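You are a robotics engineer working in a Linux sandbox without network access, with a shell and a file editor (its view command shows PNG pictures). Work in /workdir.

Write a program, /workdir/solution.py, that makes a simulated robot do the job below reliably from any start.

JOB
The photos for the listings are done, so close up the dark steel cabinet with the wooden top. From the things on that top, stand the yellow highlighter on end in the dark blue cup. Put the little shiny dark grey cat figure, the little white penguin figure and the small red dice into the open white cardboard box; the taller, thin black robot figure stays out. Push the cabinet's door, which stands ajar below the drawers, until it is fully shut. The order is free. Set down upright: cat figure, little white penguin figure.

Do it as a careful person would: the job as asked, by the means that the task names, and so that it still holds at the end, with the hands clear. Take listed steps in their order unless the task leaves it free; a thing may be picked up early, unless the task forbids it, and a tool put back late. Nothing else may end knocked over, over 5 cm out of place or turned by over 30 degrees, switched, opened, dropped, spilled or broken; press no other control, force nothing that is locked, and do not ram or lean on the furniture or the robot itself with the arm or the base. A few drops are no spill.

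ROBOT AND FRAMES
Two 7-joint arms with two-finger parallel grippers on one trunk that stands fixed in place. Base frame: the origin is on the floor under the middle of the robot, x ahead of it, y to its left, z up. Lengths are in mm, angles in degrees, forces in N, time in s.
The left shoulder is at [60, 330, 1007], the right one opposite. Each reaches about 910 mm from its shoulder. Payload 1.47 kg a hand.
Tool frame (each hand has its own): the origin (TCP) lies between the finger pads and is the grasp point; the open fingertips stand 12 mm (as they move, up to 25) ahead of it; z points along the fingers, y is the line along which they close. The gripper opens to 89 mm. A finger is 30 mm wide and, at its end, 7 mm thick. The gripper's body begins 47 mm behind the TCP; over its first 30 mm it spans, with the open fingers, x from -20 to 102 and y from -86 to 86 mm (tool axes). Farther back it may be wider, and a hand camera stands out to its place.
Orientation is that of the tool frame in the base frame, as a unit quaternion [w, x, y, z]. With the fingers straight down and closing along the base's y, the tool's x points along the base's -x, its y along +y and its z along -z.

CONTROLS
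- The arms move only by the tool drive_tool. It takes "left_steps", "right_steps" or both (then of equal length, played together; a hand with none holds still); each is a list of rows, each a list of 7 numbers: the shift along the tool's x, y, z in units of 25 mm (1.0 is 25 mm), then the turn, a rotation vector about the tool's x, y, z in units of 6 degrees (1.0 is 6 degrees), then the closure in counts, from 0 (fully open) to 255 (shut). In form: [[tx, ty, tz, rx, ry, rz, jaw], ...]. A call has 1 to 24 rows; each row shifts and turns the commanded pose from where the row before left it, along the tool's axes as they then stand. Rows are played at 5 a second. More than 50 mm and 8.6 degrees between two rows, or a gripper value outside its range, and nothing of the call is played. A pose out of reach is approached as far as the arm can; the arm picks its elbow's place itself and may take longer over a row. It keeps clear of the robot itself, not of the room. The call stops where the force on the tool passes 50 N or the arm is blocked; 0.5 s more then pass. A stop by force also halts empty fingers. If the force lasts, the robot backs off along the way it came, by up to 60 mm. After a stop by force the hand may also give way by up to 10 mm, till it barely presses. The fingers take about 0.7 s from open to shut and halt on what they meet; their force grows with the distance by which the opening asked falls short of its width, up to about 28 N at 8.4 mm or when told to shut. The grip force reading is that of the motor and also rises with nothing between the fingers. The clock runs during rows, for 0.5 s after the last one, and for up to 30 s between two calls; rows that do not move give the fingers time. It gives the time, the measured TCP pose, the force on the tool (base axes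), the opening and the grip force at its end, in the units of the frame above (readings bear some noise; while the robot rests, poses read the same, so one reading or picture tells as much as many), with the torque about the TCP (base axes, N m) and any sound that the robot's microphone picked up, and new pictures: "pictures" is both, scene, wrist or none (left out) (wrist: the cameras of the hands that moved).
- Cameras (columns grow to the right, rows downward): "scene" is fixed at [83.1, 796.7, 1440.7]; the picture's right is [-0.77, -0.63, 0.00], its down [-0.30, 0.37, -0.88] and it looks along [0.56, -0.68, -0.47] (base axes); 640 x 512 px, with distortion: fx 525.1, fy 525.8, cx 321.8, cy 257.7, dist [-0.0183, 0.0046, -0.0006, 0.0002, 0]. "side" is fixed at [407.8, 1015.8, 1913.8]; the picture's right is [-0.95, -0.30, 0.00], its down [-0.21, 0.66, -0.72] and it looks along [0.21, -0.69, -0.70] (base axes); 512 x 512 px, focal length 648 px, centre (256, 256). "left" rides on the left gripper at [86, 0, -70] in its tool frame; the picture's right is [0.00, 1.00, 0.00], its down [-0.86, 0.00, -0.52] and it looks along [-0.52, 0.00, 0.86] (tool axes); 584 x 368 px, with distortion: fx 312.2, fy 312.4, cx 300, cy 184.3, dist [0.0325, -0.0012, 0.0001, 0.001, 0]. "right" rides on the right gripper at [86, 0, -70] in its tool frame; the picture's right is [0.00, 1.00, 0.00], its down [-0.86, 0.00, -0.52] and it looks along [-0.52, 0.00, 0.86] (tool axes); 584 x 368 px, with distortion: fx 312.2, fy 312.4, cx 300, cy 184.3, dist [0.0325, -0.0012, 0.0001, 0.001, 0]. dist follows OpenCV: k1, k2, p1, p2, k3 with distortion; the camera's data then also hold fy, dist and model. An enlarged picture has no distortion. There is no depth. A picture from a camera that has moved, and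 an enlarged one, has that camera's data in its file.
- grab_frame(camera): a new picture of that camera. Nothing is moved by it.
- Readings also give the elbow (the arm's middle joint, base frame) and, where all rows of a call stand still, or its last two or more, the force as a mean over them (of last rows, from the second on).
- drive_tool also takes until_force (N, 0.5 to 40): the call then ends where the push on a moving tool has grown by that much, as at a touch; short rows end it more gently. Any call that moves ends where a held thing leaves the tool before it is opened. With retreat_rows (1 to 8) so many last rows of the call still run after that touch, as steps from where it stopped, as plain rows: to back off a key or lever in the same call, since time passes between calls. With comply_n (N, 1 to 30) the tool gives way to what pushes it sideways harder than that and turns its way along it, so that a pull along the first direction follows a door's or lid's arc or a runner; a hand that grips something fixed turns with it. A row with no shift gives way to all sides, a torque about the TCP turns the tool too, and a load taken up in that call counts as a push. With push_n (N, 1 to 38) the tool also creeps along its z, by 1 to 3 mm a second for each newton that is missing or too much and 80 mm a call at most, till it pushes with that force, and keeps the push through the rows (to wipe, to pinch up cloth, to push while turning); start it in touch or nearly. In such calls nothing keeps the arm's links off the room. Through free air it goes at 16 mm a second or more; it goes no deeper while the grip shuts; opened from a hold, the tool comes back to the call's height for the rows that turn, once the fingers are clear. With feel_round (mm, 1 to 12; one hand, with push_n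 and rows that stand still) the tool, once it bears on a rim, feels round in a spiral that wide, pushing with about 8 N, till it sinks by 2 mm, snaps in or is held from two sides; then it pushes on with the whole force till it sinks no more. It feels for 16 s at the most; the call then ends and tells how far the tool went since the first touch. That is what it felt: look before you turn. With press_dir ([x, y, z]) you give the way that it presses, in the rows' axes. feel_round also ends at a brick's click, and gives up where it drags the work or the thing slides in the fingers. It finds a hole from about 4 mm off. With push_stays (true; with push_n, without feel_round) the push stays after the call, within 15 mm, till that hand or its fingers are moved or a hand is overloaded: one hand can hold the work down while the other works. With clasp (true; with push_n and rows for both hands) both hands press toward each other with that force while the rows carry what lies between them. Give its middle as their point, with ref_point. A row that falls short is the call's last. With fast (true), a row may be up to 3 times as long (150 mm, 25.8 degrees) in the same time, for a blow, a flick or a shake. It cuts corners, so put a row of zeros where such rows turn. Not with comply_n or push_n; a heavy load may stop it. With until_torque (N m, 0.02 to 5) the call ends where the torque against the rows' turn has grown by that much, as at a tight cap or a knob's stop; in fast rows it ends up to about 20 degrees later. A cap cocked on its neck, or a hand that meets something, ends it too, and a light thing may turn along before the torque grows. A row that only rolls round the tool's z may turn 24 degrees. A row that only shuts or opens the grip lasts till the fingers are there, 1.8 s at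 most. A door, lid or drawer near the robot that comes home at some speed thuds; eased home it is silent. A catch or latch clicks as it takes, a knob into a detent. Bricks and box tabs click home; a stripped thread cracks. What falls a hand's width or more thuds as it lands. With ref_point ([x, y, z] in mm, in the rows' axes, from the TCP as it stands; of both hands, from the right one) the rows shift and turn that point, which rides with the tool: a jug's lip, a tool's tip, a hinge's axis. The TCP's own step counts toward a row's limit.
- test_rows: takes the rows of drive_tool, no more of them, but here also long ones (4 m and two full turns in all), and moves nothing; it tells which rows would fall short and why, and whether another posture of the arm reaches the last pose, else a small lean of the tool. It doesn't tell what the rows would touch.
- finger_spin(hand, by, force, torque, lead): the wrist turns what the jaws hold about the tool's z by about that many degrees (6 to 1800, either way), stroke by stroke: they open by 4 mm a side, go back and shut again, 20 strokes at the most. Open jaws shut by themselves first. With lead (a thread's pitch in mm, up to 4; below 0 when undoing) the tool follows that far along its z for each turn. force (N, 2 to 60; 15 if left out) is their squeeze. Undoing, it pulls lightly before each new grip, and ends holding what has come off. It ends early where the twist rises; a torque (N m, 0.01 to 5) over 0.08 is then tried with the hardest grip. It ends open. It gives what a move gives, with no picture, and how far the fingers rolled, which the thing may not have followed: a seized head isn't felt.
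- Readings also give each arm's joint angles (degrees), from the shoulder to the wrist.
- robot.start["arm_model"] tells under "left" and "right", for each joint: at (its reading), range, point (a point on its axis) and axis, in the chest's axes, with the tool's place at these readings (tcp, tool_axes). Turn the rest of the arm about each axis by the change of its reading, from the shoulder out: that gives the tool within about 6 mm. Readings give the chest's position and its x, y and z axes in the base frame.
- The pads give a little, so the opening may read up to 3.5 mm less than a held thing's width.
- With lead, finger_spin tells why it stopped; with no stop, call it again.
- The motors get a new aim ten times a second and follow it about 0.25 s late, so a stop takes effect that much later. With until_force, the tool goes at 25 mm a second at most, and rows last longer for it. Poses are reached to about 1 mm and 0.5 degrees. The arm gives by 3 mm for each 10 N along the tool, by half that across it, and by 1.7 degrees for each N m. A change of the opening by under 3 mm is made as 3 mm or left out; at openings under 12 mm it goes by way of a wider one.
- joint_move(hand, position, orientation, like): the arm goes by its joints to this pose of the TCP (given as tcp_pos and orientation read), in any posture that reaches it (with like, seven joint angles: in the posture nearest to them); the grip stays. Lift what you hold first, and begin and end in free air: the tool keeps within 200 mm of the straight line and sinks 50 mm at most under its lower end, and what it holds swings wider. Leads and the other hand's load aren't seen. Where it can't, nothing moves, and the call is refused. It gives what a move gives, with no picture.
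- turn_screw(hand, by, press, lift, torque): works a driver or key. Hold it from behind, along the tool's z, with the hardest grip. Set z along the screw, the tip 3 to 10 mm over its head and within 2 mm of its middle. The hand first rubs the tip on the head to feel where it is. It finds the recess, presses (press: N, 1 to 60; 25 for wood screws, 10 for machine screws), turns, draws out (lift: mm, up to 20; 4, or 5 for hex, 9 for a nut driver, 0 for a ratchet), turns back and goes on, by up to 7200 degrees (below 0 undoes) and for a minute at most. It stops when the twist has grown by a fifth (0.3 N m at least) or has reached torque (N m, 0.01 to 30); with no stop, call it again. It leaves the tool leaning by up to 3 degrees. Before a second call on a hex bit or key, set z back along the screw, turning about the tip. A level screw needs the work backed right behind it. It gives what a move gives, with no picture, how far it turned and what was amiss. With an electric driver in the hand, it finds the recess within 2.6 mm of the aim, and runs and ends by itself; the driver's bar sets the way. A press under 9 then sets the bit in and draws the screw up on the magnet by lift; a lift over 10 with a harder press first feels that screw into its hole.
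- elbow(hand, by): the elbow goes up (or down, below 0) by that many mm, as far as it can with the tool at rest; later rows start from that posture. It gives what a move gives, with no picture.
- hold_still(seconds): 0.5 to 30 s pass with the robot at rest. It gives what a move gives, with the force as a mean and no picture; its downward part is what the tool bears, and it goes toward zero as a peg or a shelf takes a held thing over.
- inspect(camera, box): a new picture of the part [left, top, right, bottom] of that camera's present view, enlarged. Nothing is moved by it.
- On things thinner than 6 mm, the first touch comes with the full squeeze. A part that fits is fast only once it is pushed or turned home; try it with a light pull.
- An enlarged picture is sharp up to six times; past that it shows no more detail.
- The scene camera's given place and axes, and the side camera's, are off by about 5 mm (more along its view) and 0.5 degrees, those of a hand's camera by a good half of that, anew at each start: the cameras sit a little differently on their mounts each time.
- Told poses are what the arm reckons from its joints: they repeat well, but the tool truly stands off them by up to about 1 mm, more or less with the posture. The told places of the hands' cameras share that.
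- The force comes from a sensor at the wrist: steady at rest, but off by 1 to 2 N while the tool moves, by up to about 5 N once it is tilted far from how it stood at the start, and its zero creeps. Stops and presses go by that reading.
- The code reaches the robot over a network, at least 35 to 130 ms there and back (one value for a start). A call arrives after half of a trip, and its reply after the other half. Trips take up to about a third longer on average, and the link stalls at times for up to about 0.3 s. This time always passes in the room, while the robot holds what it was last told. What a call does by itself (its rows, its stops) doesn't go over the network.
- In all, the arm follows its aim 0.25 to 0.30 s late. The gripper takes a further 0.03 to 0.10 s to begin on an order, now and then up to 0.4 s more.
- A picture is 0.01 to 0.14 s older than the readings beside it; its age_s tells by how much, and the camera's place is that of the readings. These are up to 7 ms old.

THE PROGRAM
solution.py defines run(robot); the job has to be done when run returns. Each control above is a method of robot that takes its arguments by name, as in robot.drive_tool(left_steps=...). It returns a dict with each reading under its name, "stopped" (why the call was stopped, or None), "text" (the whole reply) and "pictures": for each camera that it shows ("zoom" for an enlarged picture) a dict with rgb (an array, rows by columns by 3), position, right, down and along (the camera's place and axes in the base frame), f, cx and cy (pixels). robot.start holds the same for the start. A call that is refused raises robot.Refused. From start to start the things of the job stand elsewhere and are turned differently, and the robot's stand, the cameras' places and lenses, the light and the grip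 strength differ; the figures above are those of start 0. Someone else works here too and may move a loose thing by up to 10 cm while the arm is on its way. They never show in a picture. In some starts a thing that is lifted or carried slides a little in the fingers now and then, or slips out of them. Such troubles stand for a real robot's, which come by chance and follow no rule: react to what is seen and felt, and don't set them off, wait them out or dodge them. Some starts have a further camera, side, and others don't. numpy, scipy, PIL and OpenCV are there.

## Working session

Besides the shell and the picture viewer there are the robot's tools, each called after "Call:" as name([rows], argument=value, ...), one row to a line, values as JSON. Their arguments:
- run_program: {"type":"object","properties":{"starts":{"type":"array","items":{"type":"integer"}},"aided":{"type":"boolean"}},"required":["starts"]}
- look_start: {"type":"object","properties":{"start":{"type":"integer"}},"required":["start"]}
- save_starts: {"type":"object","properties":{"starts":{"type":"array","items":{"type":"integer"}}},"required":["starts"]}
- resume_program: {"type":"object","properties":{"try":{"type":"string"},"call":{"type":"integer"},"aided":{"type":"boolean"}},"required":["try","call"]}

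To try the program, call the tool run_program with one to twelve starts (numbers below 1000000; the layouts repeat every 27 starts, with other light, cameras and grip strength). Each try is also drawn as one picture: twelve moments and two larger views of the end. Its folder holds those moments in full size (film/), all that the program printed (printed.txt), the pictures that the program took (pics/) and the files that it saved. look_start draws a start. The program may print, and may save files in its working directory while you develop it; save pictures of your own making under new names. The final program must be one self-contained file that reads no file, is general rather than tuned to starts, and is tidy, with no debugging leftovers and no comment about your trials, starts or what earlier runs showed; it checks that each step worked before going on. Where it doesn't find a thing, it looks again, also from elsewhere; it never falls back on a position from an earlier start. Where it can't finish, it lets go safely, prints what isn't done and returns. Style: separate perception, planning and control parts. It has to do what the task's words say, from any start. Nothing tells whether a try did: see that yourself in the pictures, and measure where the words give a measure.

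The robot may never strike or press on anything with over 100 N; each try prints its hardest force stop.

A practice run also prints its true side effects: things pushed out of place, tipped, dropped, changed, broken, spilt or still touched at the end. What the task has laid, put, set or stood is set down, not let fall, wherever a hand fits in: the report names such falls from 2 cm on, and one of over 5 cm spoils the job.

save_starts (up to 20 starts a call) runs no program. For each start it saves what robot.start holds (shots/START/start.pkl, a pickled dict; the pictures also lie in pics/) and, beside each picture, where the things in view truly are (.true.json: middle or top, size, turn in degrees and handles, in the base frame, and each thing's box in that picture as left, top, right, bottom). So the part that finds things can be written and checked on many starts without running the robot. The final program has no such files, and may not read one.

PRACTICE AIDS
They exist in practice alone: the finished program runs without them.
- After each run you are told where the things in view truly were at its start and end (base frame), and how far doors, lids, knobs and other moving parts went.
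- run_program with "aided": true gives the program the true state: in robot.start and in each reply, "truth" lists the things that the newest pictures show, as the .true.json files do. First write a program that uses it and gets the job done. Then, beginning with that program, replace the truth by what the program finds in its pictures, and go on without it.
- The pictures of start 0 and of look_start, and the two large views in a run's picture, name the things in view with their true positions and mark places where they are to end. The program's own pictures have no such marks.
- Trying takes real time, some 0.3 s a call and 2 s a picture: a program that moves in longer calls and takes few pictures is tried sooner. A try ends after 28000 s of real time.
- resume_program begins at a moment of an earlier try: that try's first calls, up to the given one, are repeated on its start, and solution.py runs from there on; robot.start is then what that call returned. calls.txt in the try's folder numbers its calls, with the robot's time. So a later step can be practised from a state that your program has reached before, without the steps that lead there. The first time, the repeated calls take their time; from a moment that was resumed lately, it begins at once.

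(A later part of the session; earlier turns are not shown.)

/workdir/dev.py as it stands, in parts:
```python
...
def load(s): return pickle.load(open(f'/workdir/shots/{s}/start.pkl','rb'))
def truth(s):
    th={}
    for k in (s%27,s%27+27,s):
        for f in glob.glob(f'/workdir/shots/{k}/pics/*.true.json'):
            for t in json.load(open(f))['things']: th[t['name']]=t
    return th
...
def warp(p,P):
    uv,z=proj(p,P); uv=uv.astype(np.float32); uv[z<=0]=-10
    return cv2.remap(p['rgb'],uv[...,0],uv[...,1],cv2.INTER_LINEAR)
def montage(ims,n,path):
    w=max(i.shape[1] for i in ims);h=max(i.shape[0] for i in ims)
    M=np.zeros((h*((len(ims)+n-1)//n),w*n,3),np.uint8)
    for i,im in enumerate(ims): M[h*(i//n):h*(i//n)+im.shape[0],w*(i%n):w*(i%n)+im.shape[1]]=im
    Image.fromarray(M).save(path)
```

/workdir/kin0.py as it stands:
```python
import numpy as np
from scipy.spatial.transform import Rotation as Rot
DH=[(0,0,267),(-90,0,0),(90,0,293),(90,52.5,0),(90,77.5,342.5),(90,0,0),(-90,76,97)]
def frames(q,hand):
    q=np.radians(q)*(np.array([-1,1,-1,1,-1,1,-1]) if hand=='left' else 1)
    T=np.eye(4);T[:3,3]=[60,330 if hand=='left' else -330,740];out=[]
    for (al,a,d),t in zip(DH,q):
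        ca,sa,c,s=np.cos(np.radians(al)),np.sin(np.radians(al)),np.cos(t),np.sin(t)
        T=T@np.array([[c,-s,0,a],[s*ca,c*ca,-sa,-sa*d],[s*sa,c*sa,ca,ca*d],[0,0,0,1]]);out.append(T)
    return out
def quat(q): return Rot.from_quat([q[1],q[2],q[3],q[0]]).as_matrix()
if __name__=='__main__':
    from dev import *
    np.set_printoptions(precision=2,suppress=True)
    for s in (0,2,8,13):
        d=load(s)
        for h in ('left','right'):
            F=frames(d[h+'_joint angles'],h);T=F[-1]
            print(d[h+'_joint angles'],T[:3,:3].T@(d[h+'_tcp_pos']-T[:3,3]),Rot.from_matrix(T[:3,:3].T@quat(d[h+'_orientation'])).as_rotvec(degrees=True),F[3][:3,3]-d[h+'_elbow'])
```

```bash
cd /workdir; ls runs/003_start0 runs/003_start0/pics; cut -c1-330 runs/003_start0/printed.txt; cat runs/003_start0/calls.txt | cut -c1-150 | head -8
```

```text
runs/003_start0:
calls.txt
film
film.png
log.pkl
pics
printed.txt
solution.py

runs/003_start0/pics:
000_left.json
000_left.png
000_right.json
000_right.png
000_scene.json
000_scene.png
000_side.json
000_side.png
004_left.json
004_left.png
005_zoom.json
005_zoom.png
006_zoom.json
006_zoom.png
008_left.json
008_left.png
009_zoom.json
009_zoom.png
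010_zoom.json
010_zoom.png
013_left.json
013_left.png
014_zoom.json
014_zoom.png
015_zoom.json
015_zoom.png
017_left.json
017_left.png
018_zoom.json
018_zoom.png
020_zoom.json
020_zoom.png
022_left.json
022_left.png
023_zoom.json
023_zoom.png
024_zoom.json
024_zoom.png
025_left.json
025_left.png
027_left.json
027_left.png
027_scene.json
027_scene.png
028_zoom.json
028_zoom.png
['stopped', 'text', 'clock', 'left_tcp_pos', 'left_orientation', 'left_wrist_force', 'left_torque', 'left_gripper_width', 'left_grip_force', 'left_joint angles', 'left_elbow', 'right_tcp_pos', 'right_orientation', 'right_wrist_force', 'right_torque', 'right_gripper_width', 'right_grip_force', 'right_joint angles', 'right_elbow',
jm 3.7 [450.0, 250.3, 1200.2] [13.1, -10.0, -1.1, 88.8, -0.5, 101.2, 11.9] 88.9 None
clock: 3.7
left_tcp_pos: [450.0, 250.3, 1200.2]
left_orientation: [-0.003, 1.0, 0.0, 0.001]
left_wrist_force: [-0.6, -0.3, 0.1]
left_torque: [0.04, -0.09, 0.0]
left_gripper_width: 88.9
left_grip_force: 0.2
left_joint angles: [13.1, -10.0, -1.1, 88.8, -0.5, 101.2, 11.9]
left_elbow: [61.1, 330.9, 1305.1]
right_tcp_pos: [287.0, -143.4, 1287.1]
right_orientation: [0.0, 0.001, 1.0, 0.001]
right_wrist_force: [0.0, -0.2, 0.1]
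right_torque: [0.02, 0.01, 0.0]
right_gripper_width: 88.9
right_grip_force: 0.0
right_joint angles: [49.5, -19.2, -6.4, 80.3, -2.4, 118.7, -137.5]
right_elbow: [33.9, -369.2, 1301.0]
chest position: [0.1, -0.0, 1007.1]
chest axes: [[1.0, 0.0, 0.0], [0.0, 1.0, 0.0], [0.0, 0.0, 1.0]]
go 6.2 [619.4, 328.4, 1120.5] [5.1, 19.7, -7.2, 66.3, 2.8, 94.3, -1.6] 88.9 None
j 7.9 [620.1, 329.4, 1119.2] [5.1, 19.8, -7.2, 66.3, 2.9, 94.2, -1.7] 88.9 None
z 7.9 [620.1, 329.4, 1119.2] [5.1, 19.8, -7.2, 66.3, 2.9, 94.2, -1.7] 88.9 None
z 7.9 [620.1, 329.4, 1119.2] [5.1, 19.8, -7.2, 66.3, 2.9, 94.2, -1.7] 88.9 None
go 10.1 [619.9, 329.9, 1119.7] [0.8, 19.5, -1.1, 66.5, 0.5, 93.9, -50.1] 88.9 None
j 10.9 [619.9, 329.7, 1119.9] [0.8, 19.5, -1.2, 66.6, 0.5, 93.9, -50.0] 88.9 None
z 10.9 [619.9, 329.7, 1119.9] [0.8, 19.5, -1.2, 66.6, 0.5, 93.9, -50.0] 88.9 None
z 10.9 [619.9, 329.7, 1119.9] [0.8, 19.5, -1.2, 66.6, 0.5, 93.9, -50.0] 88.9 None
go 12.1 [620.0, 330.2, 1119.2] [0.9, 19.9, -1.1, 66.1, 0.3, 94.3, -50.3] 18.7 None
j 12.9 [619.8, 330.3, 1119.6] [0.8, 19.7, -1.1, 66.2, 0.3, 94.2, -50.3] 18.7 None
z 12.9 [619.8, 330.3, 1119.6] [0.8, 19.7, -1.1, 66.2, 0.3, 94.2, -50.3] 18.7 None
z 12.9 [619.8, 330.3, 1119.6] [0.8, 19.7, -1.1, 66.2, 0.3, 94.2, -50.3] 18.7 None
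go 16.1 [620.3, 330.6, 1119.4] [8.1, 19.7, -11.2, 66.7, 3.7, 93.8, 37.7] 18.7 None
j 17.0 [620.0, 330.2, 1119.9] [8.1, 19.8, -11.2, 66.5, 3.7, 94.0, 37.7] 18.7 None
z 17.0 [620.0, 330.2, 1119.9] [8.1, 19.8, -11.2, 66.5, 3.7, 94.0, 37.7] 18.7 None
z 17.0 [620.0, 330.2, 1119.9] [8.1, 19.8, -11.2, 66.5, 3.7, 94.0, 37.7] 18.7 None
go 18.6 [620.0, 330.2, 1119.9] [8.1, 19.8, -11.2, 66.5, 3.7, 94.0, 37.7] 0.0 None
j 19.4 [620.0, 330.2, 1119.9] [8.1, 19.8, -11.2, 66.5, 3.7, 94.0, 37.7] 0.0 None
z 19.4 [620.0, 330.2, 1119.9] [8.1, 19.8, -11.2, 66.5, 3.7, 94.0, 37.7] 0.0 None
z 19.4 [620.0, 330.2, 1119.9] [8.1, 19.8, -11.2, 66.5, 3.7, 94.0, 37.7] 0.0 None
2.06 times; it has an f, cx and cy of its own
go 22.6 [600.9, 99.9, 1099.5] [17.3, 1.0, 2.1, 104.4, 16.3, 48.5, -33.6] 88.9 None
go 24.3 [660.4, -0.4, 1041.9] [11.3, 25.4, 9.5, 84.5, 44.1, 54.2, -82.5] 88.9 None
clock: 24.3
left_tcp_pos: [660.4, -0.4, 1041.9]
left_orientation: [0.246, 0.707, -0.593, 0.296]
left_wrist_force: [-0.8, 0.5, 0.7]
left_torque: [0.0, -0.07, 0.07]
left_gripper_width: 88.9
left_grip_force: 0.0
left_joint angles: [11.3, 25.4, 9.5, 84.5, 44.1, 54.2, -82.5]
left_elbow: [227.0, 287.9, 1249.9]
right_tcp_pos: [286.9, -143.4, 1287.1]
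right_orientation: [0.001, 0.001, 1.0, 0.001]
right_wrist_force: [-0.1, 0.1, -0.1]
right_torque: [-0.01, -0.01, 0.0]
right_gripper_width: 88.9
right_grip_force: 0.0
right_joint angles: [49.5, -19.2, -6.4, 80.3, -2.4, 118.7, -137.5]
right_elbow: [34.1, -370.2, 1300.7]
left joints allow a turn about the tool's z of: [140.0, -260.0]
chest position: [0.1, -0.0, 1007.1]
chest axes: [[1.0, 0.0, 0.0], [0.0, 1.0, 0.0], [0.0, 0.0, 1.0]]
1.87 times; it has an f, cx and cy of its own ['stopped', 'text', '1.87 times; it has an f, cx and cy of its own', 'truth', 'pictures']
{'stopped': None, 'text': 'left hand would fall short: row 1 (row 1: the arm is stretched; short by 189.0 mm and 0.0 degrees; no clear posture reaches the last pose from here)', 'left hand would fall short': 'row 1 (row 1: the arm is stretched; short by 189.0 mm and 0.0 degrees; no clear posture reaches the last pose from here)'
1 3.7 s joint_move
2 6.2 s drive_tool
3 7.9 s drive_tool
4 8.0 s inspect
5 8.0 s inspect
6 10.1 s drive_tool
7 10.9 s drive_tool
8 11.0 s inspect
```

View /workdir/runs/003_start0/film.png

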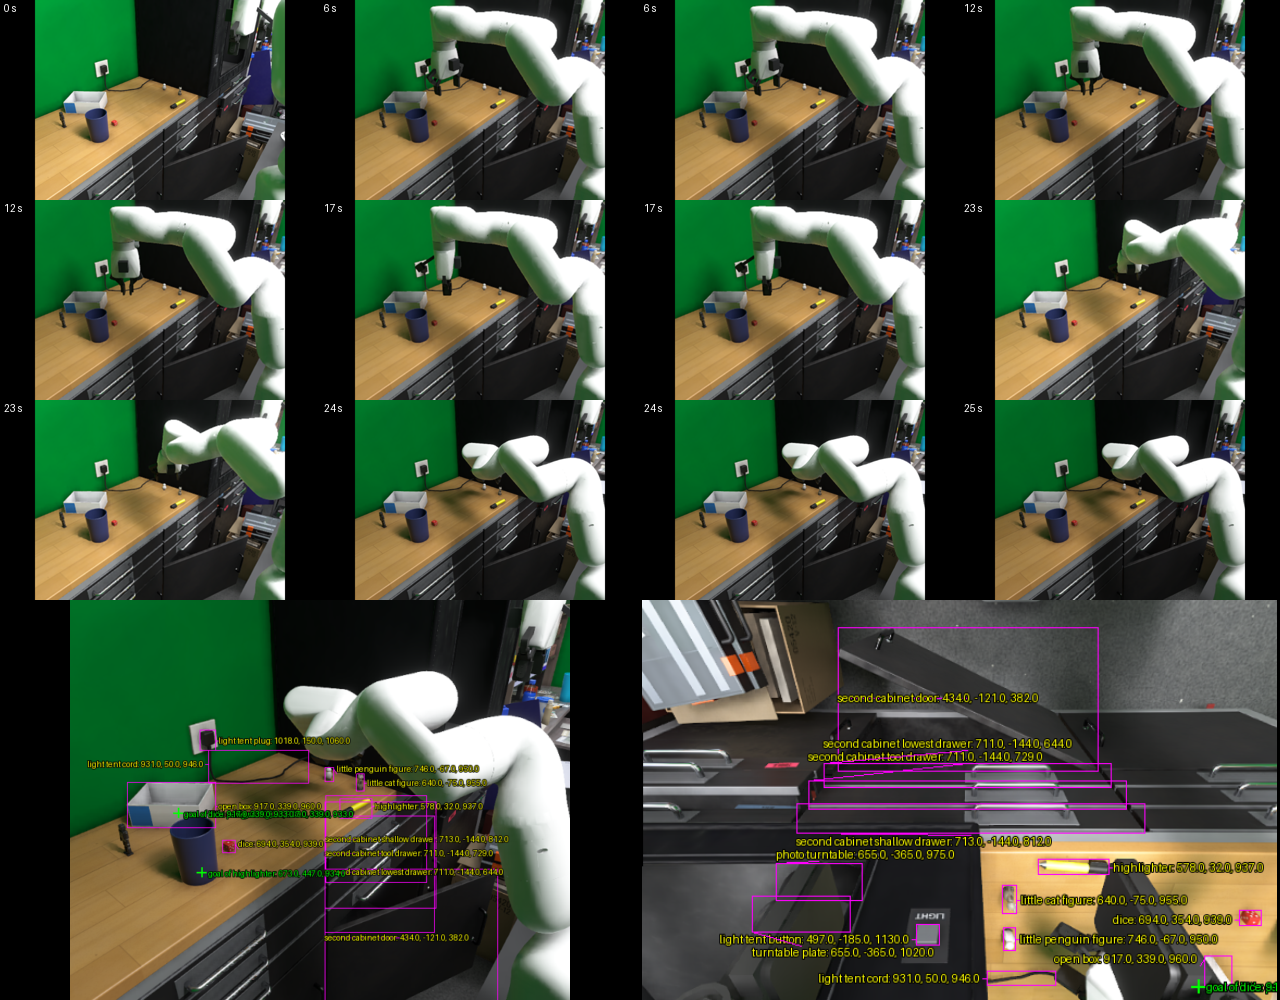

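```bash
cd /workdir; sed -i "s/^    T=np.eye(4);T\[:3,3\]/    q[3]=np.pi-q[3]\n&/" kin0.py; python3 kin0.py; cat > t3.py <<'E'
from dev import *
from kin0 import quat
L=pickle.load(open('runs/003_start0/log.pkl','rb'))
ims=[]
for t,r in L:
    if t=='z' and 'left_tcp_pos' in r:
        p=r['pictures']['zoom'];R=quat(r['left_orientation']);c=np.array(r['left_tcp_pos'])
        v=R.T@(p['position']-c);print(p['rgb'].shape,np.round(v/np.linalg.norm(v),2))
        ims.append(cv2.resize(p['rgb'],(480,480)))
montage(ims,4,'v/a.png')
montage([r['pictures']['left']['rgb'] for t,r in L if 'left' in r['pictures']]+[L[-1][1]['pictures']['zoom']['rgb']],3,'v/b.png')
E
python3 t3.py
```

```text
[42.2, -13.8, 0.2, 77.4, 0.1, 116.5, -137.5] [  0.31  -0.49 149.44] [0.04 0.01 0.06] [-0.23 -0.44  0.07]
[49.5, -19.1, -6.4, 80.2, -2.4, 118.7, -137.6] [  0.34  -0.08 149.64] [-0.08  0.06  0.01] [ 0.3  -0.02 -0.06]
[-69.2, -7.1, -2.1, 81.3, -0.3, 105.8, 108.6] [ -0.15   0.36 149.93] [ 0.   -0.03 -0.03] [-0.27 -0.5   0.34]
[47.2, -2.4, 7.0, 84.1, 0.2, 98.2, -125.9] [ -0.15  -0.05 149.96] [0.01 0.01 0.01] [ 0.24 -0.46 -0.07]
[15.3, 24.1, 24.9, 50.8, -10.3, 106.9, -144.8] [ -0.2   -0.05 149.22] [-0.01 -0.07 -0.05] [ 0.7  -0.36  0.02]
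[65.1, -41.2, -20.4, 95.7, -15.8, 122.6, -139.2] [  0.31  -0.23 150.13] [ 0.05  0.03 -0.01] [-0.27 -0.18 -0.13]
[-32.2, -6.3, 0.3, 78.9, 0.0, 107.3, 148.2] [  0.05  -0.04 149.8 ] [-0.03  0.07 -0.01] [ 0.1  -0.36  0.09]
[73.6, -34.4, -26.5, 93.1, -16.5, 117.4, -136.5] [  0.22   0.32 149.51] [-0.    0.   -0.02] [-0.52 -0.12  0.2 ]
(512, 640, 3) [-0.69 -0.59 -0.41]
(512, 512, 3) [-0.2  -0.63 -0.75]
(512, 640, 3) [-0.9   0.14 -0.41]
(512, 512, 3) [-0.61 -0.26 -0.74]
(512, 640, 3) [-0.9   0.14 -0.41]
(512, 512, 3) [-0.62 -0.26 -0.74]
(512, 640, 3) [-0.14 -0.9  -0.41]
(512, 512, 3) [ 0.26 -0.62 -0.74]
(512, 640, 3) [-0.14 -0.9  -0.41]
(512, 512, 3) [ 0.26 -0.62 -0.74]
```

View /workdir/v/a.png

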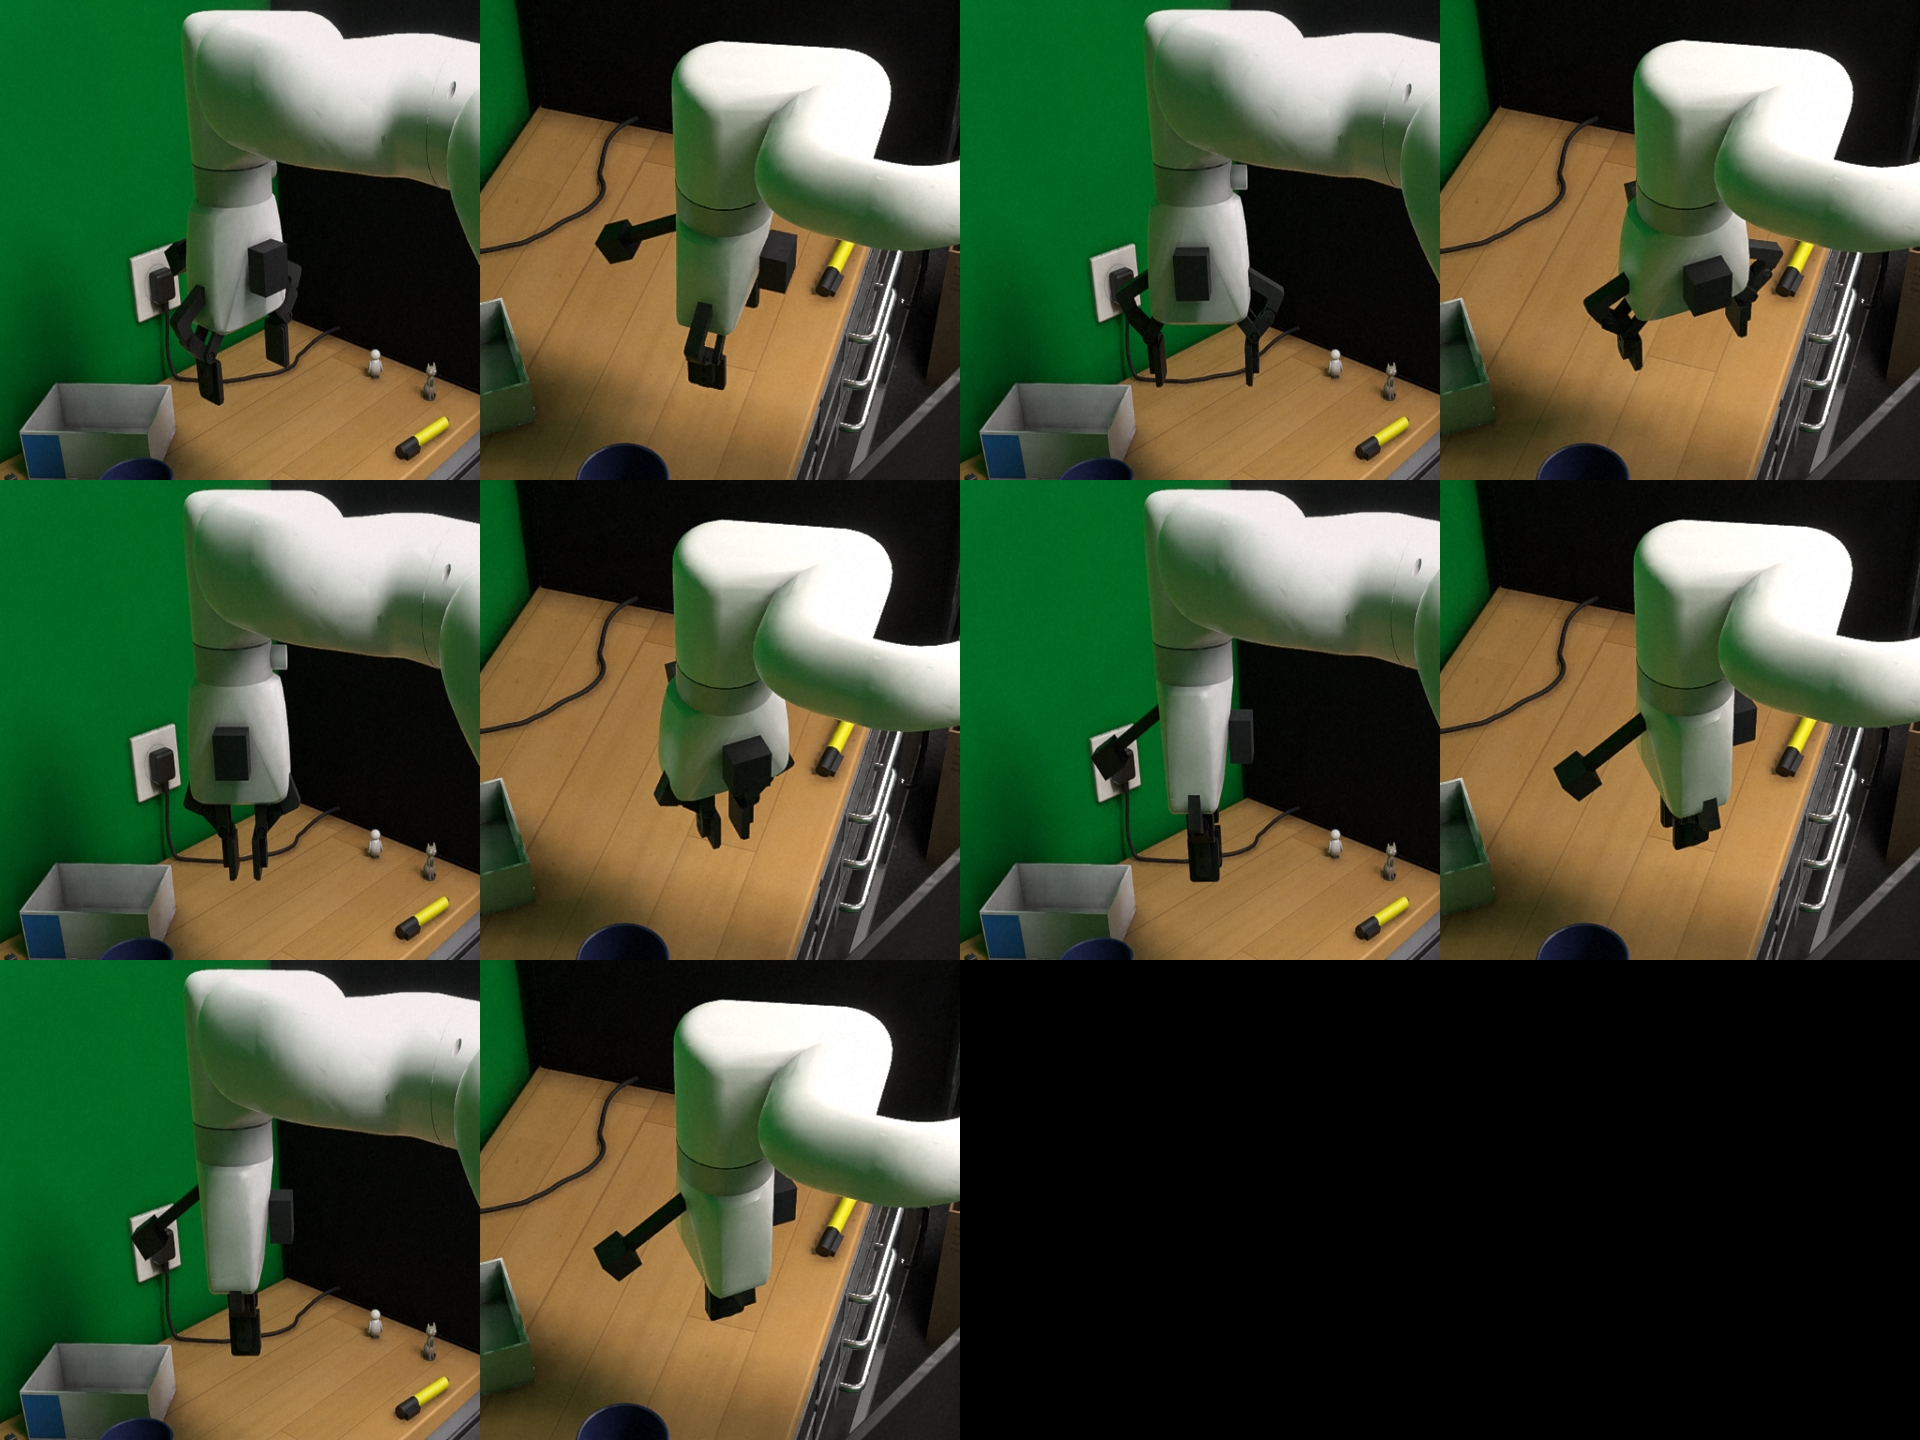

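View /workdir/v/b.png

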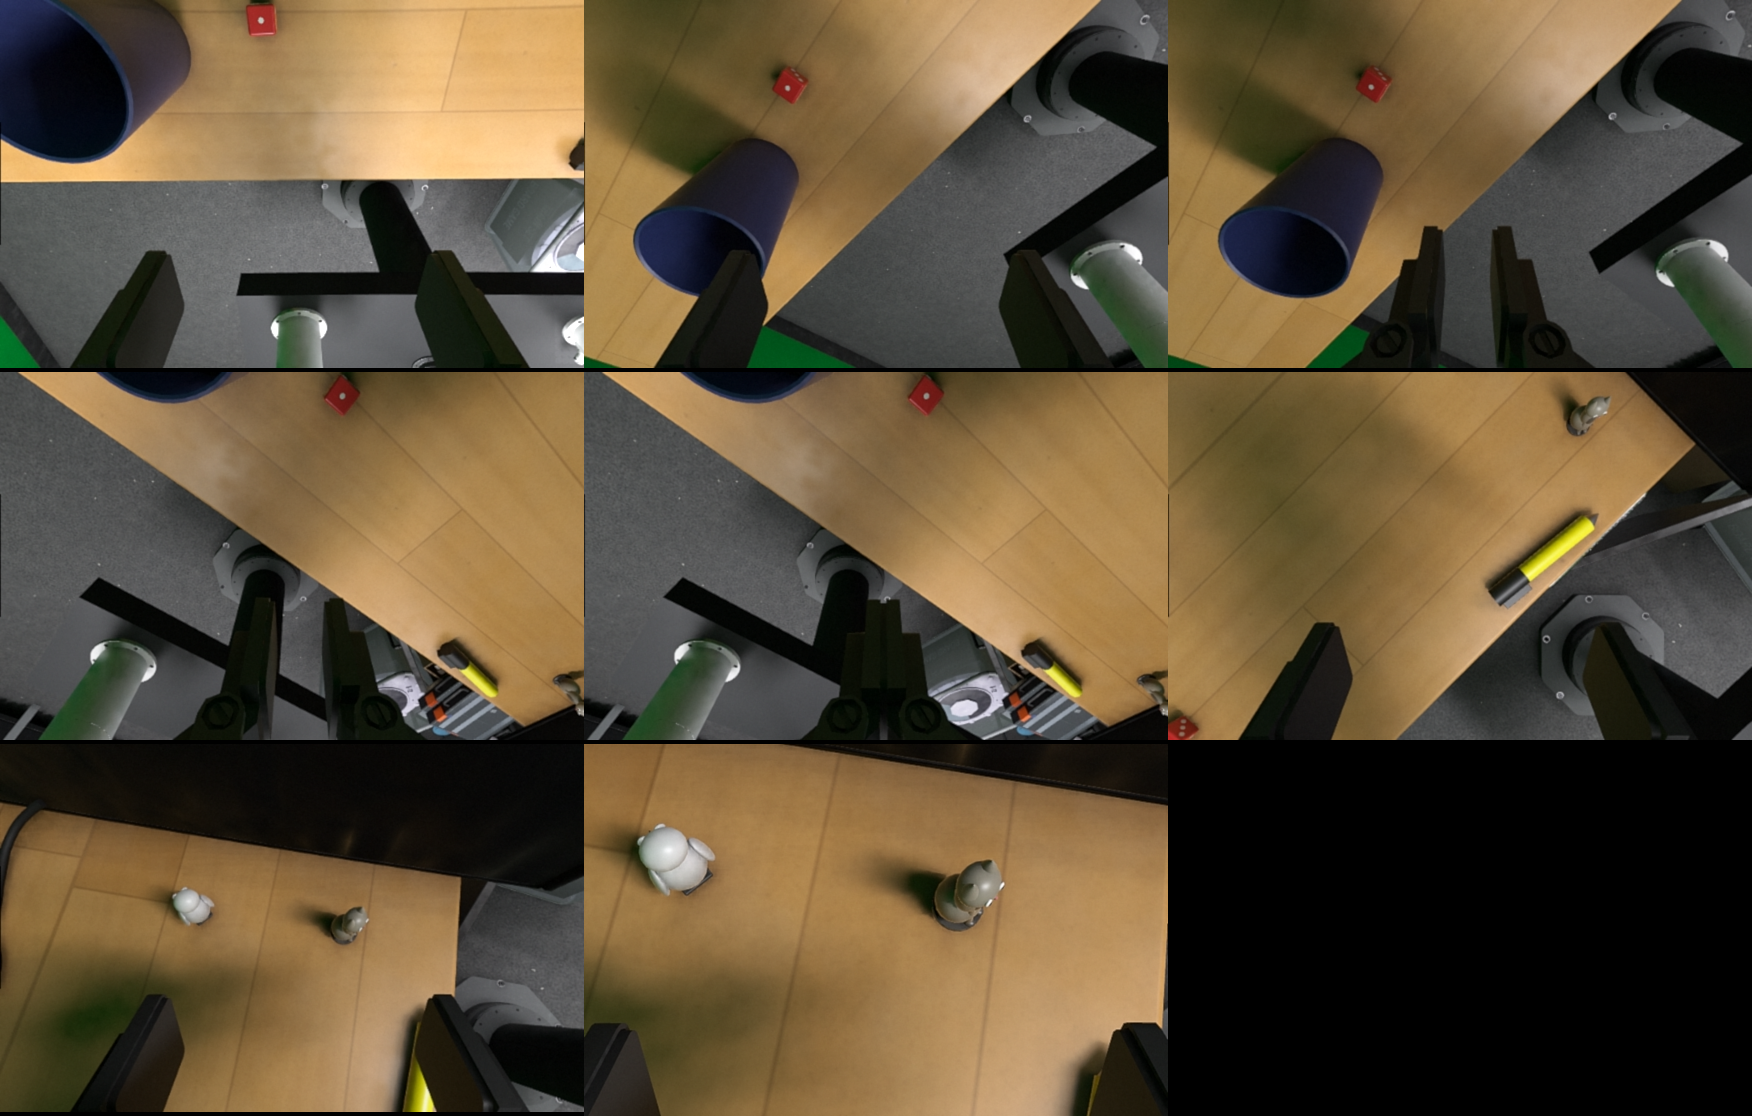

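```bash
cd /workdir; cat > probe_lib.py <<'E'
import numpy as np, pickle, time
from scipy.spatial.transform import Rotation as Rot
A=np.array
def quat(q): return Rot.from_quat([q[1],q[2],q[3],q[0]]).as_matrix()
def toq(R):
    q=Rot.from_matrix(R).as_quat(); return [float(q[3]),*map(float,q[:3])]
def ori(yaw,tilt):
    return Rot.from_euler('ZY',[yaw,-tilt],degrees=True).as_matrix()@np.diag([1.,-1,-1])
LOG=[]
class P:
    def __init__(s,robot,h='left'): s.rb=robot;s.r=robot.start;s.h=h
    def rec(s,tag,r):
        s.r=r; LOG.append((tag,r)); h=s.h; print(tag,r['clock'],r[h+'_tcp_pos'],r[h+'_joint angles'],r[h+'_gripper_width'],r[h+'_grip_force'],r[h+'_wrist_force'],r['stopped']); return r
    def go(s,p,R,jaw=0,pics='none',step=45,tag='go',**kw):
        r=s.r;h=s.h;p=A(p,float);p0=A(r[h+'_tcp_pos']);R0=quat(r[h+'_orientation'])
        rv=Rot.from_matrix(R0.T@R).as_rotvec(degrees=True);n=int(max(1,np.ceil(np.linalg.norm(p-p0)/step),np.ceil(np.linalg.norm(rv)/8)))
        rows=[];Rc=R0
        for i in range(n):
            rows.append([*(Rc.T@(p-p0)/n/25),*(rv/n/6),jaw]);Rc=Rc@Rot.from_rotvec(rv/n,degrees=True).as_matrix()
        rows=[[float(v) for v in w] for w in rows]
        for i in range(0,n,24): r=s.rec(tag,s.rb.drive_tool(**{h+'_steps':rows[i:i+24]},pictures=pics if i+24>=n else 'none',**kw))
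        return r
    def jaw(s,j,pics='none'): return s.rec('jaw',s.rb.drive_tool(**{s.h+'_steps':[[0,0,0,0,0,0,j]]},pictures=pics))
    def zoom(s,cam,c,rad,tag):
        pc=s.rb.start['pictures'][cam] if cam in('scene','side') else s.rb.grab_frame(camera=cam)['pictures'][cam]
        d=A(c)-pc['position'];z=d@pc['along']
        u,v=pc['cx']+pc['f']*d@pc['right']/z,pc['cy']+pc['f']*d@pc['down']/z;w=pc['f']*rad/z
        try: r=s.rb.inspect(camera=cam,box=[int(max(0,u-w)),int(max(0,v-w)),int(u+w),int(v+w)])
        except Exception as e: print(e); return
        LOG.append((tag,{**s.r,'pictures':r['pictures']}))
def save(): pickle.dump(LOG,open('log.pkl','wb'))
def things(r): return {t['name']:t for t in r['truth']}
E
cp probe_lib.py solution.py; cat >> solution.py <<'E'
def run(robot):
    p=P(robot);th=things(robot.start)
    for n in ('little cat figure','little penguin figure','highlighter','dice'): p.zoom('scene',th[n]['centre'],60,n)
    p.zoom('scene',[673,447,985],90,'cup')
    p.rec('jm',robot.joint_move(hand='left',position=[450,250,1200],orientation=toq(ori(0,0)),like=[10,0,0,80,0,80,10]))
    c=A([640,400,1200.]);v=c-robot.start['pictures']['scene']['position'];v/=np.linalg.norm(v)
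    R=ori(np.degrees(np.arctan2(v[1],v[0])),np.degrees(np.arcsin(v[2])))
    t=c+R[:,2]*60
    for jaw in (0,100,200):
        p.go(t,R,jaw);p.jaw(jaw);p.zoom('scene',c,125,'g')
    R2=R@Rot.from_euler('z',-90,degrees=True).as_matrix()
    p.go(t,R2,200);p.jaw(200);p.zoom('scene',c,125,'g');p.zoom('scene',c+[0,0,100],250,'g')
    p.go([560,200,1150],ori(-45,30),0)
    for n,yaw in (('little cat figure',-80),('little penguin figure',-55)):
        R=ori(yaw,65);c=A(th[n]['centre'])
        p.go(c+[0,0,55]-A([np.cos(np.radians(yaw)),np.sin(np.radians(yaw)),0])*170,R,0);p.jaw(0,'both');p.zoom('left',c,35,n)
    p.go([560,200,1150],ori(-45,30),0)
    p.go([590,100,1080],ori(-60,30),0);p.jaw(0);p.zoom('left',th['highlighter']['centre'],60,'hl')
    save()
E
```

```text
(no output)
```

Call:
run_program(starts=[0], aided=true)

```text
start 0: the program ran to its end; ended at 26 s after 33 calls; force stops 0; side effects: none; picture: runs/004_start0/film.png
truly, at the start (base frame, mm): highlighter middle [578.0, 32.0, 937.0], turned 84.0 degrees; pen cup top [673.0, 447.0, 934.0], turned 20.0 degrees; little cat figure middle [640.0, -75.0, 955.0], turned -118.0 degrees; open white box top [917.0, 339.0, 933.0], turned -143.0 degrees; little penguin figure middle [746.0, -67.0, 950.0], turned 51.0 degrees; dice middle [694.0, 354.0, 939.0], turned 93.0 degrees; second cabinet door middle [434.0, -121.0, 382.0], turned to 25.0 degrees (shut 0.0, open 110.0); light tent button middle [497.0, -185.0, 1130.0], slid to -0.0 (shut 0.0, open 2.0)
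truly, at the end (base frame, mm): highlighter middle [578.0, 32.0, 937.0], turned 84.0 degrees; pen cup top [673.0, 447.0, 934.0], turned 20.0 degrees; little cat figure middle [640.0, -75.0, 955.0], turned -118.0 degrees; open white box top [917.0, 339.0, 933.0], turned -143.0 degrees; little penguin figure middle [746.0, -67.0, 950.0], turned 51.0 degrees; dice middle [694.0, 354.0, 939.0], turned 93.0 degrees; second cabinet door middle [434.0, -121.0, 382.0], turned to 25.0 degrees (shut 0.0, open 110.0); light tent button middle [497.0, -185.0, 1130.0], slid to -0.0 (shut 0.0, open 2.0); light tent cord middle [931.0, 50.0, 946.0]; brush cup middle [673.0, 447.0, 985.0], turned 20.0 degrees; second cabinet shallow drawer middle [713.0, -144.0, 812.0], slid to 0.0 (shut 0.0, open 320.0); light tent plug middle [1018.0, 150.0, 1060.0], turned -90.0 degrees; open box middle [917.0, 339.0, 960.0], turned -143.0 degrees; second cabinet tool drawer middle [711.0, -144.0, 729.0], slid to 0.0 (shut 0.0, open 320.0)
truly, parts that move: second cabinet door turns from 0 (shut) to 110 (open) degrees: 25 at the start, 25 to 25 on the way, 25 at the end; light tent button slides from 0 (shut) to 2 (open) mm: -0 at the start, -0 to -0 on the way, -0 at the end; third cabinet shallow drawer slides from 0 (shut) to 320 (open) mm: 0 at the start, 0 to 0 on the way, 0 at the end; second cabinet shallow drawer slides from 0 (shut) to 320 (open) mm: 0 at the start, 0 to 0 on the way, 0 at the end; second cabinet tool drawer slides from 0 (shut) to 320 (open) mm: 0 at the start, 0 to 0 on the way, 0 at the end; second cabinet lowest drawer slides from 0 (shut) to 320 (open) mm: 0 at the start, 0 to 0 on the way, 0 at the end; turntable plate turns from 0 (shut) to 360 (open) degrees: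 -0 at the start, -0 to -0 on the way, -0 at the end
jm 4.2 [450.6, 250.0, 1199.6] [13.0, -10.0, -1.2, 88.9, -0.1, 101.0, 11.8] 88.9 0.2 [0.1, -0.2, 0.2] None
go 6.0 [587.3, 378.6, 1154.2] [2.3, 39.2, -9.4, 27.7, -4.1, 125.8, -36.0] 88.9 0.0 [0.3, 0.4, -0.3] None
jaw 6.9 [586.8, 378.8, 1154.5] [2.3, 39.1, -9.4, 27.7, -4.1, 125.8, -35.9] 88.9 0.0 [0.2, -0.2, 0.2] None
go 8.4 [587.7, 380.0, 1153.3] [1.8, 43.0, -9.8, 20.9, -4.1, 128.9, -37.0] 54.1 0.0 [0.0, 0.1, 0.2] None
jaw 9.2 [587.7, 380.0, 1153.3] [1.8, 43.0, -9.8, 20.9, -4.1, 128.8, -37.0] 54.1 0.0 [-0.1, 0.0, 0.1] None
go 10.2 [588.1, 381.3, 1152.2] [1.6, 43.5, -9.8, 20.2, -4.1, 129.1, -37.2] 18.7 0.0 [-0.3, -0.2, 0.3] None
jaw 11.0 [588.0, 381.2, 1152.3] [1.6, 43.5, -9.8, 20.3, -4.1, 129.1, -37.2] 18.7 0.1 [-0.1, -0.3, 0.2] None
go 12.2 [591.3, 385.6, 1149.8] [2.1, 43.2, -11.8, 21.7, -3.4, 127.8, -26.5] 18.7 0.2 [0.2, -0.2, 0.1] None
jaw 13.0 [591.3, 385.6, 1150.2] [2.1, 43.2, -11.8, 21.6, -3.4, 127.8, -26.6] 18.7 0.1 [0.0, -0.2, 0.3] None
go 15.5 [559.1, 199.5, 1150.3] [18.4, -11.3, -9.4, 108.7, 18.0, 59.0, -42.3] 88.9 0.1 [-0.2, -0.3, 0.5] None
go 17.7 [611.5, 91.3, 1011.0] [19.5, 15.0, -15.5, 110.0, 79.7, 66.7, -119.0] 88.9 0.0 [-1.1, 0.7, 1.1] None
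jaw 18.6 [611.3, 91.6, 1010.6] [19.5, 15.0, -15.5, 110.0, 79.7, 66.7, -119.0] 88.9 0.0 [-1.2, 0.9, 0.8] None
go 20.3 [647.8, 71.3, 1004.7] [26.9, 12.0, -11.1, 114.7, 99.3, 36.9, -118.0] 88.9 0.1 [-0.8, 0.3, 0.7] None
jaw 21.1 [648.2, 71.7, 1005.1] [26.9, 12.0, -11.1, 114.7, 99.3, 36.7, -118.0] 88.9 0.0 [-0.6, 0.4, 0.4] None
go 23.4 [560.1, 201.0, 1149.8] [21.0, -11.2, -11.8, 108.6, 17.5, 58.9, -42.0] 88.9 0.1 [-0.4, 0.2, 0.3] None
go 24.7 [590.3, 98.9, 1078.9] [25.5, 2.5, -8.6, 104.6, 25.8, 53.2, -55.4] 88.9 0.0 [-0.8, 0.1, -0.5] None
jaw 25.6 [590.5, 99.3, 1079.4] [25.5, 2.5, -8.6, 104.5, 25.8, 53.2, -55.2] 88.9 0.1 [-0.6, 0.4, 0.1] None
```

```bash
cd /workdir; cat > t4.py <<'E'
from dev import *
from kin0 import quat
L=pickle.load(open('runs/004_start0/log.pkl','rb'))
def grid(out,us,vs,st):
    for i,v in enumerate(vs):
        if abs(v/st-round(v/st))<1e-6: cv2.line(out,(0,i),(8,i),(255,0,0)); cv2.putText(out,str(int(round(v))),(10,i+4),0,.35,(255,0,0)); out[i,::6]=(255,255,0)
    for i,u in enumerate(us):
        if abs(u/st-round(u/st))<1e-6: cv2.line(out,(i,0),(i,8),(255,0,0)); cv2.putText(out,str(int(round(u))),(i-10,20),0,.35,(255,0,0)); out[::6,i]=(255,255,0)
    return out
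ims=[]
for t,r in L:
    if t=='g':
        p=r['pictures']['zoom'];R=quat(r['left_orientation']);c=np.array(r['left_tcp_pos'])
        us=np.arange(-100,100,1/3);vs=np.arange(-180,40,1/3);U,V=np.meshgrid(us,vs)
        im=warp(p,np.stack([0*U,U,V],-1)@R.T+c); ims.append(grid((255*(im/255)**.6).astype(np.uint8),us,vs,20))
montage(ims[:3],3,'v/a.png')
for t,r in L:
    if t=='go': print(r['text'].split('\n')[17:])
ims=[]
th=truth(0)
for t,r in L:
    if 'zoom' in r['pictures'] and t!='g':
        p=r['pictures']['zoom']
        if 'fig' in t:
            c=np.array(th[t]['centre']);c[2]=930;v=c-p['position'];v[2]=0;v/=np.linalg.norm(v);u=np.array([v[1],-v[0],0])
            us=np.arange(-25,25,1/8);vs=np.arange(60,-10,-1/8);U,V=np.meshgrid(us,vs)
            ims.append(grid(warp(p,c+U[...,None]*u+V[...,None]*np.array([0,0,1.])),us,vs,10))
        else: ims.append(cv2.resize(p['rgb'],(400,400*p['rgb'].shape[0]//p['rgb'].shape[1])))
montage(ims,4,'v/b.png')
E
python3 t4.py
```

```text
['right_elbow: [33.9, -369.2, 1301.0]', "left joints allow a turn about the tool's z of: [140.0, -220.0]", 'chest position: [0.3, -0.0, 1007.1]', 'chest axes: [[1.0, -0.0001, -0.0002], [0.0001, 1.0, 0.0], [0.0002, 0.0, 1.0]]']
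['right_elbow: [33.9, -369.2, 1301.0]', "left joints allow a turn about the tool's z of: [140.0, -220.0]", 'chest position: [0.1, -0.0, 1007.1]', 'chest axes: [[1.0, 0.0, 0.0], [0.0, 1.0, 0.0], [0.0, 0.0, 1.0]]']
['right_elbow: [33.9, -369.2, 1301.0]', "left joints allow a turn about the tool's z of: [140.0, -220.0]", 'chest position: [0.1, -0.0, 1007.1]', 'chest axes: [[1.0, 0.0, 0.0], [0.0, 1.0, 0.0], [0.0, 0.0, 1.0]]']
['right_elbow: [33.9, -369.2, 1301.0]', "left joints allow a turn about the tool's z of: [150.0, -210.0]", 'chest position: [0.1, -0.0, 1007.1]', 'chest axes: [[1.0, 0.0, -0.0001], [0.0, 1.0, 0.0], [0.0001, 0.0, 1.0]]']
["left joints allow a turn about the tool's z of: [140.0, -220.0]", 'chest position: [0.1, -0.1, 1007.1]', 'chest axes: [[1.0, 0.0001, 0.0], [-0.0001, 1.0, 0.0001], [0.0, -0.0001, 1.0]]']
["left joints allow a turn about the tool's z of: [50.0, -290.0]", 'chest position: [0.1, -0.0, 1007.1]', 'chest axes: [[1.0, -0.0001, 0.0], [0.0001, 1.0, 0.0], [0.0, 0.0, 1.0]]']
["left joints allow a turn about the tool's z of: [50.0, -290.0]", 'chest position: [0.1, -0.1, 1007.1]', 'chest axes: [[1.0, 0.0, 0.0], [0.0, 1.0, 0.0001], [0.0, -0.0001, 1.0]]']
["left joints allow a turn about the tool's z of: [140.0, -220.0]", 'chest position: [0.1, -0.0, 1007.1]', 'chest axes: [[1.0, 0.0, 0.0], [0.0, 1.0, 0.0], [0.0, 0.0, 1.0]]']
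["left joints allow a turn about the tool's z of: [120.0, -230.0]", 'chest position: [0.1, -0.0, 1007.1]', 'chest axes: [[1.0, -0.0001, 0.0], [0.0001, 1.0, 0.0], [0.0, 0.0, 1.0]]']
```

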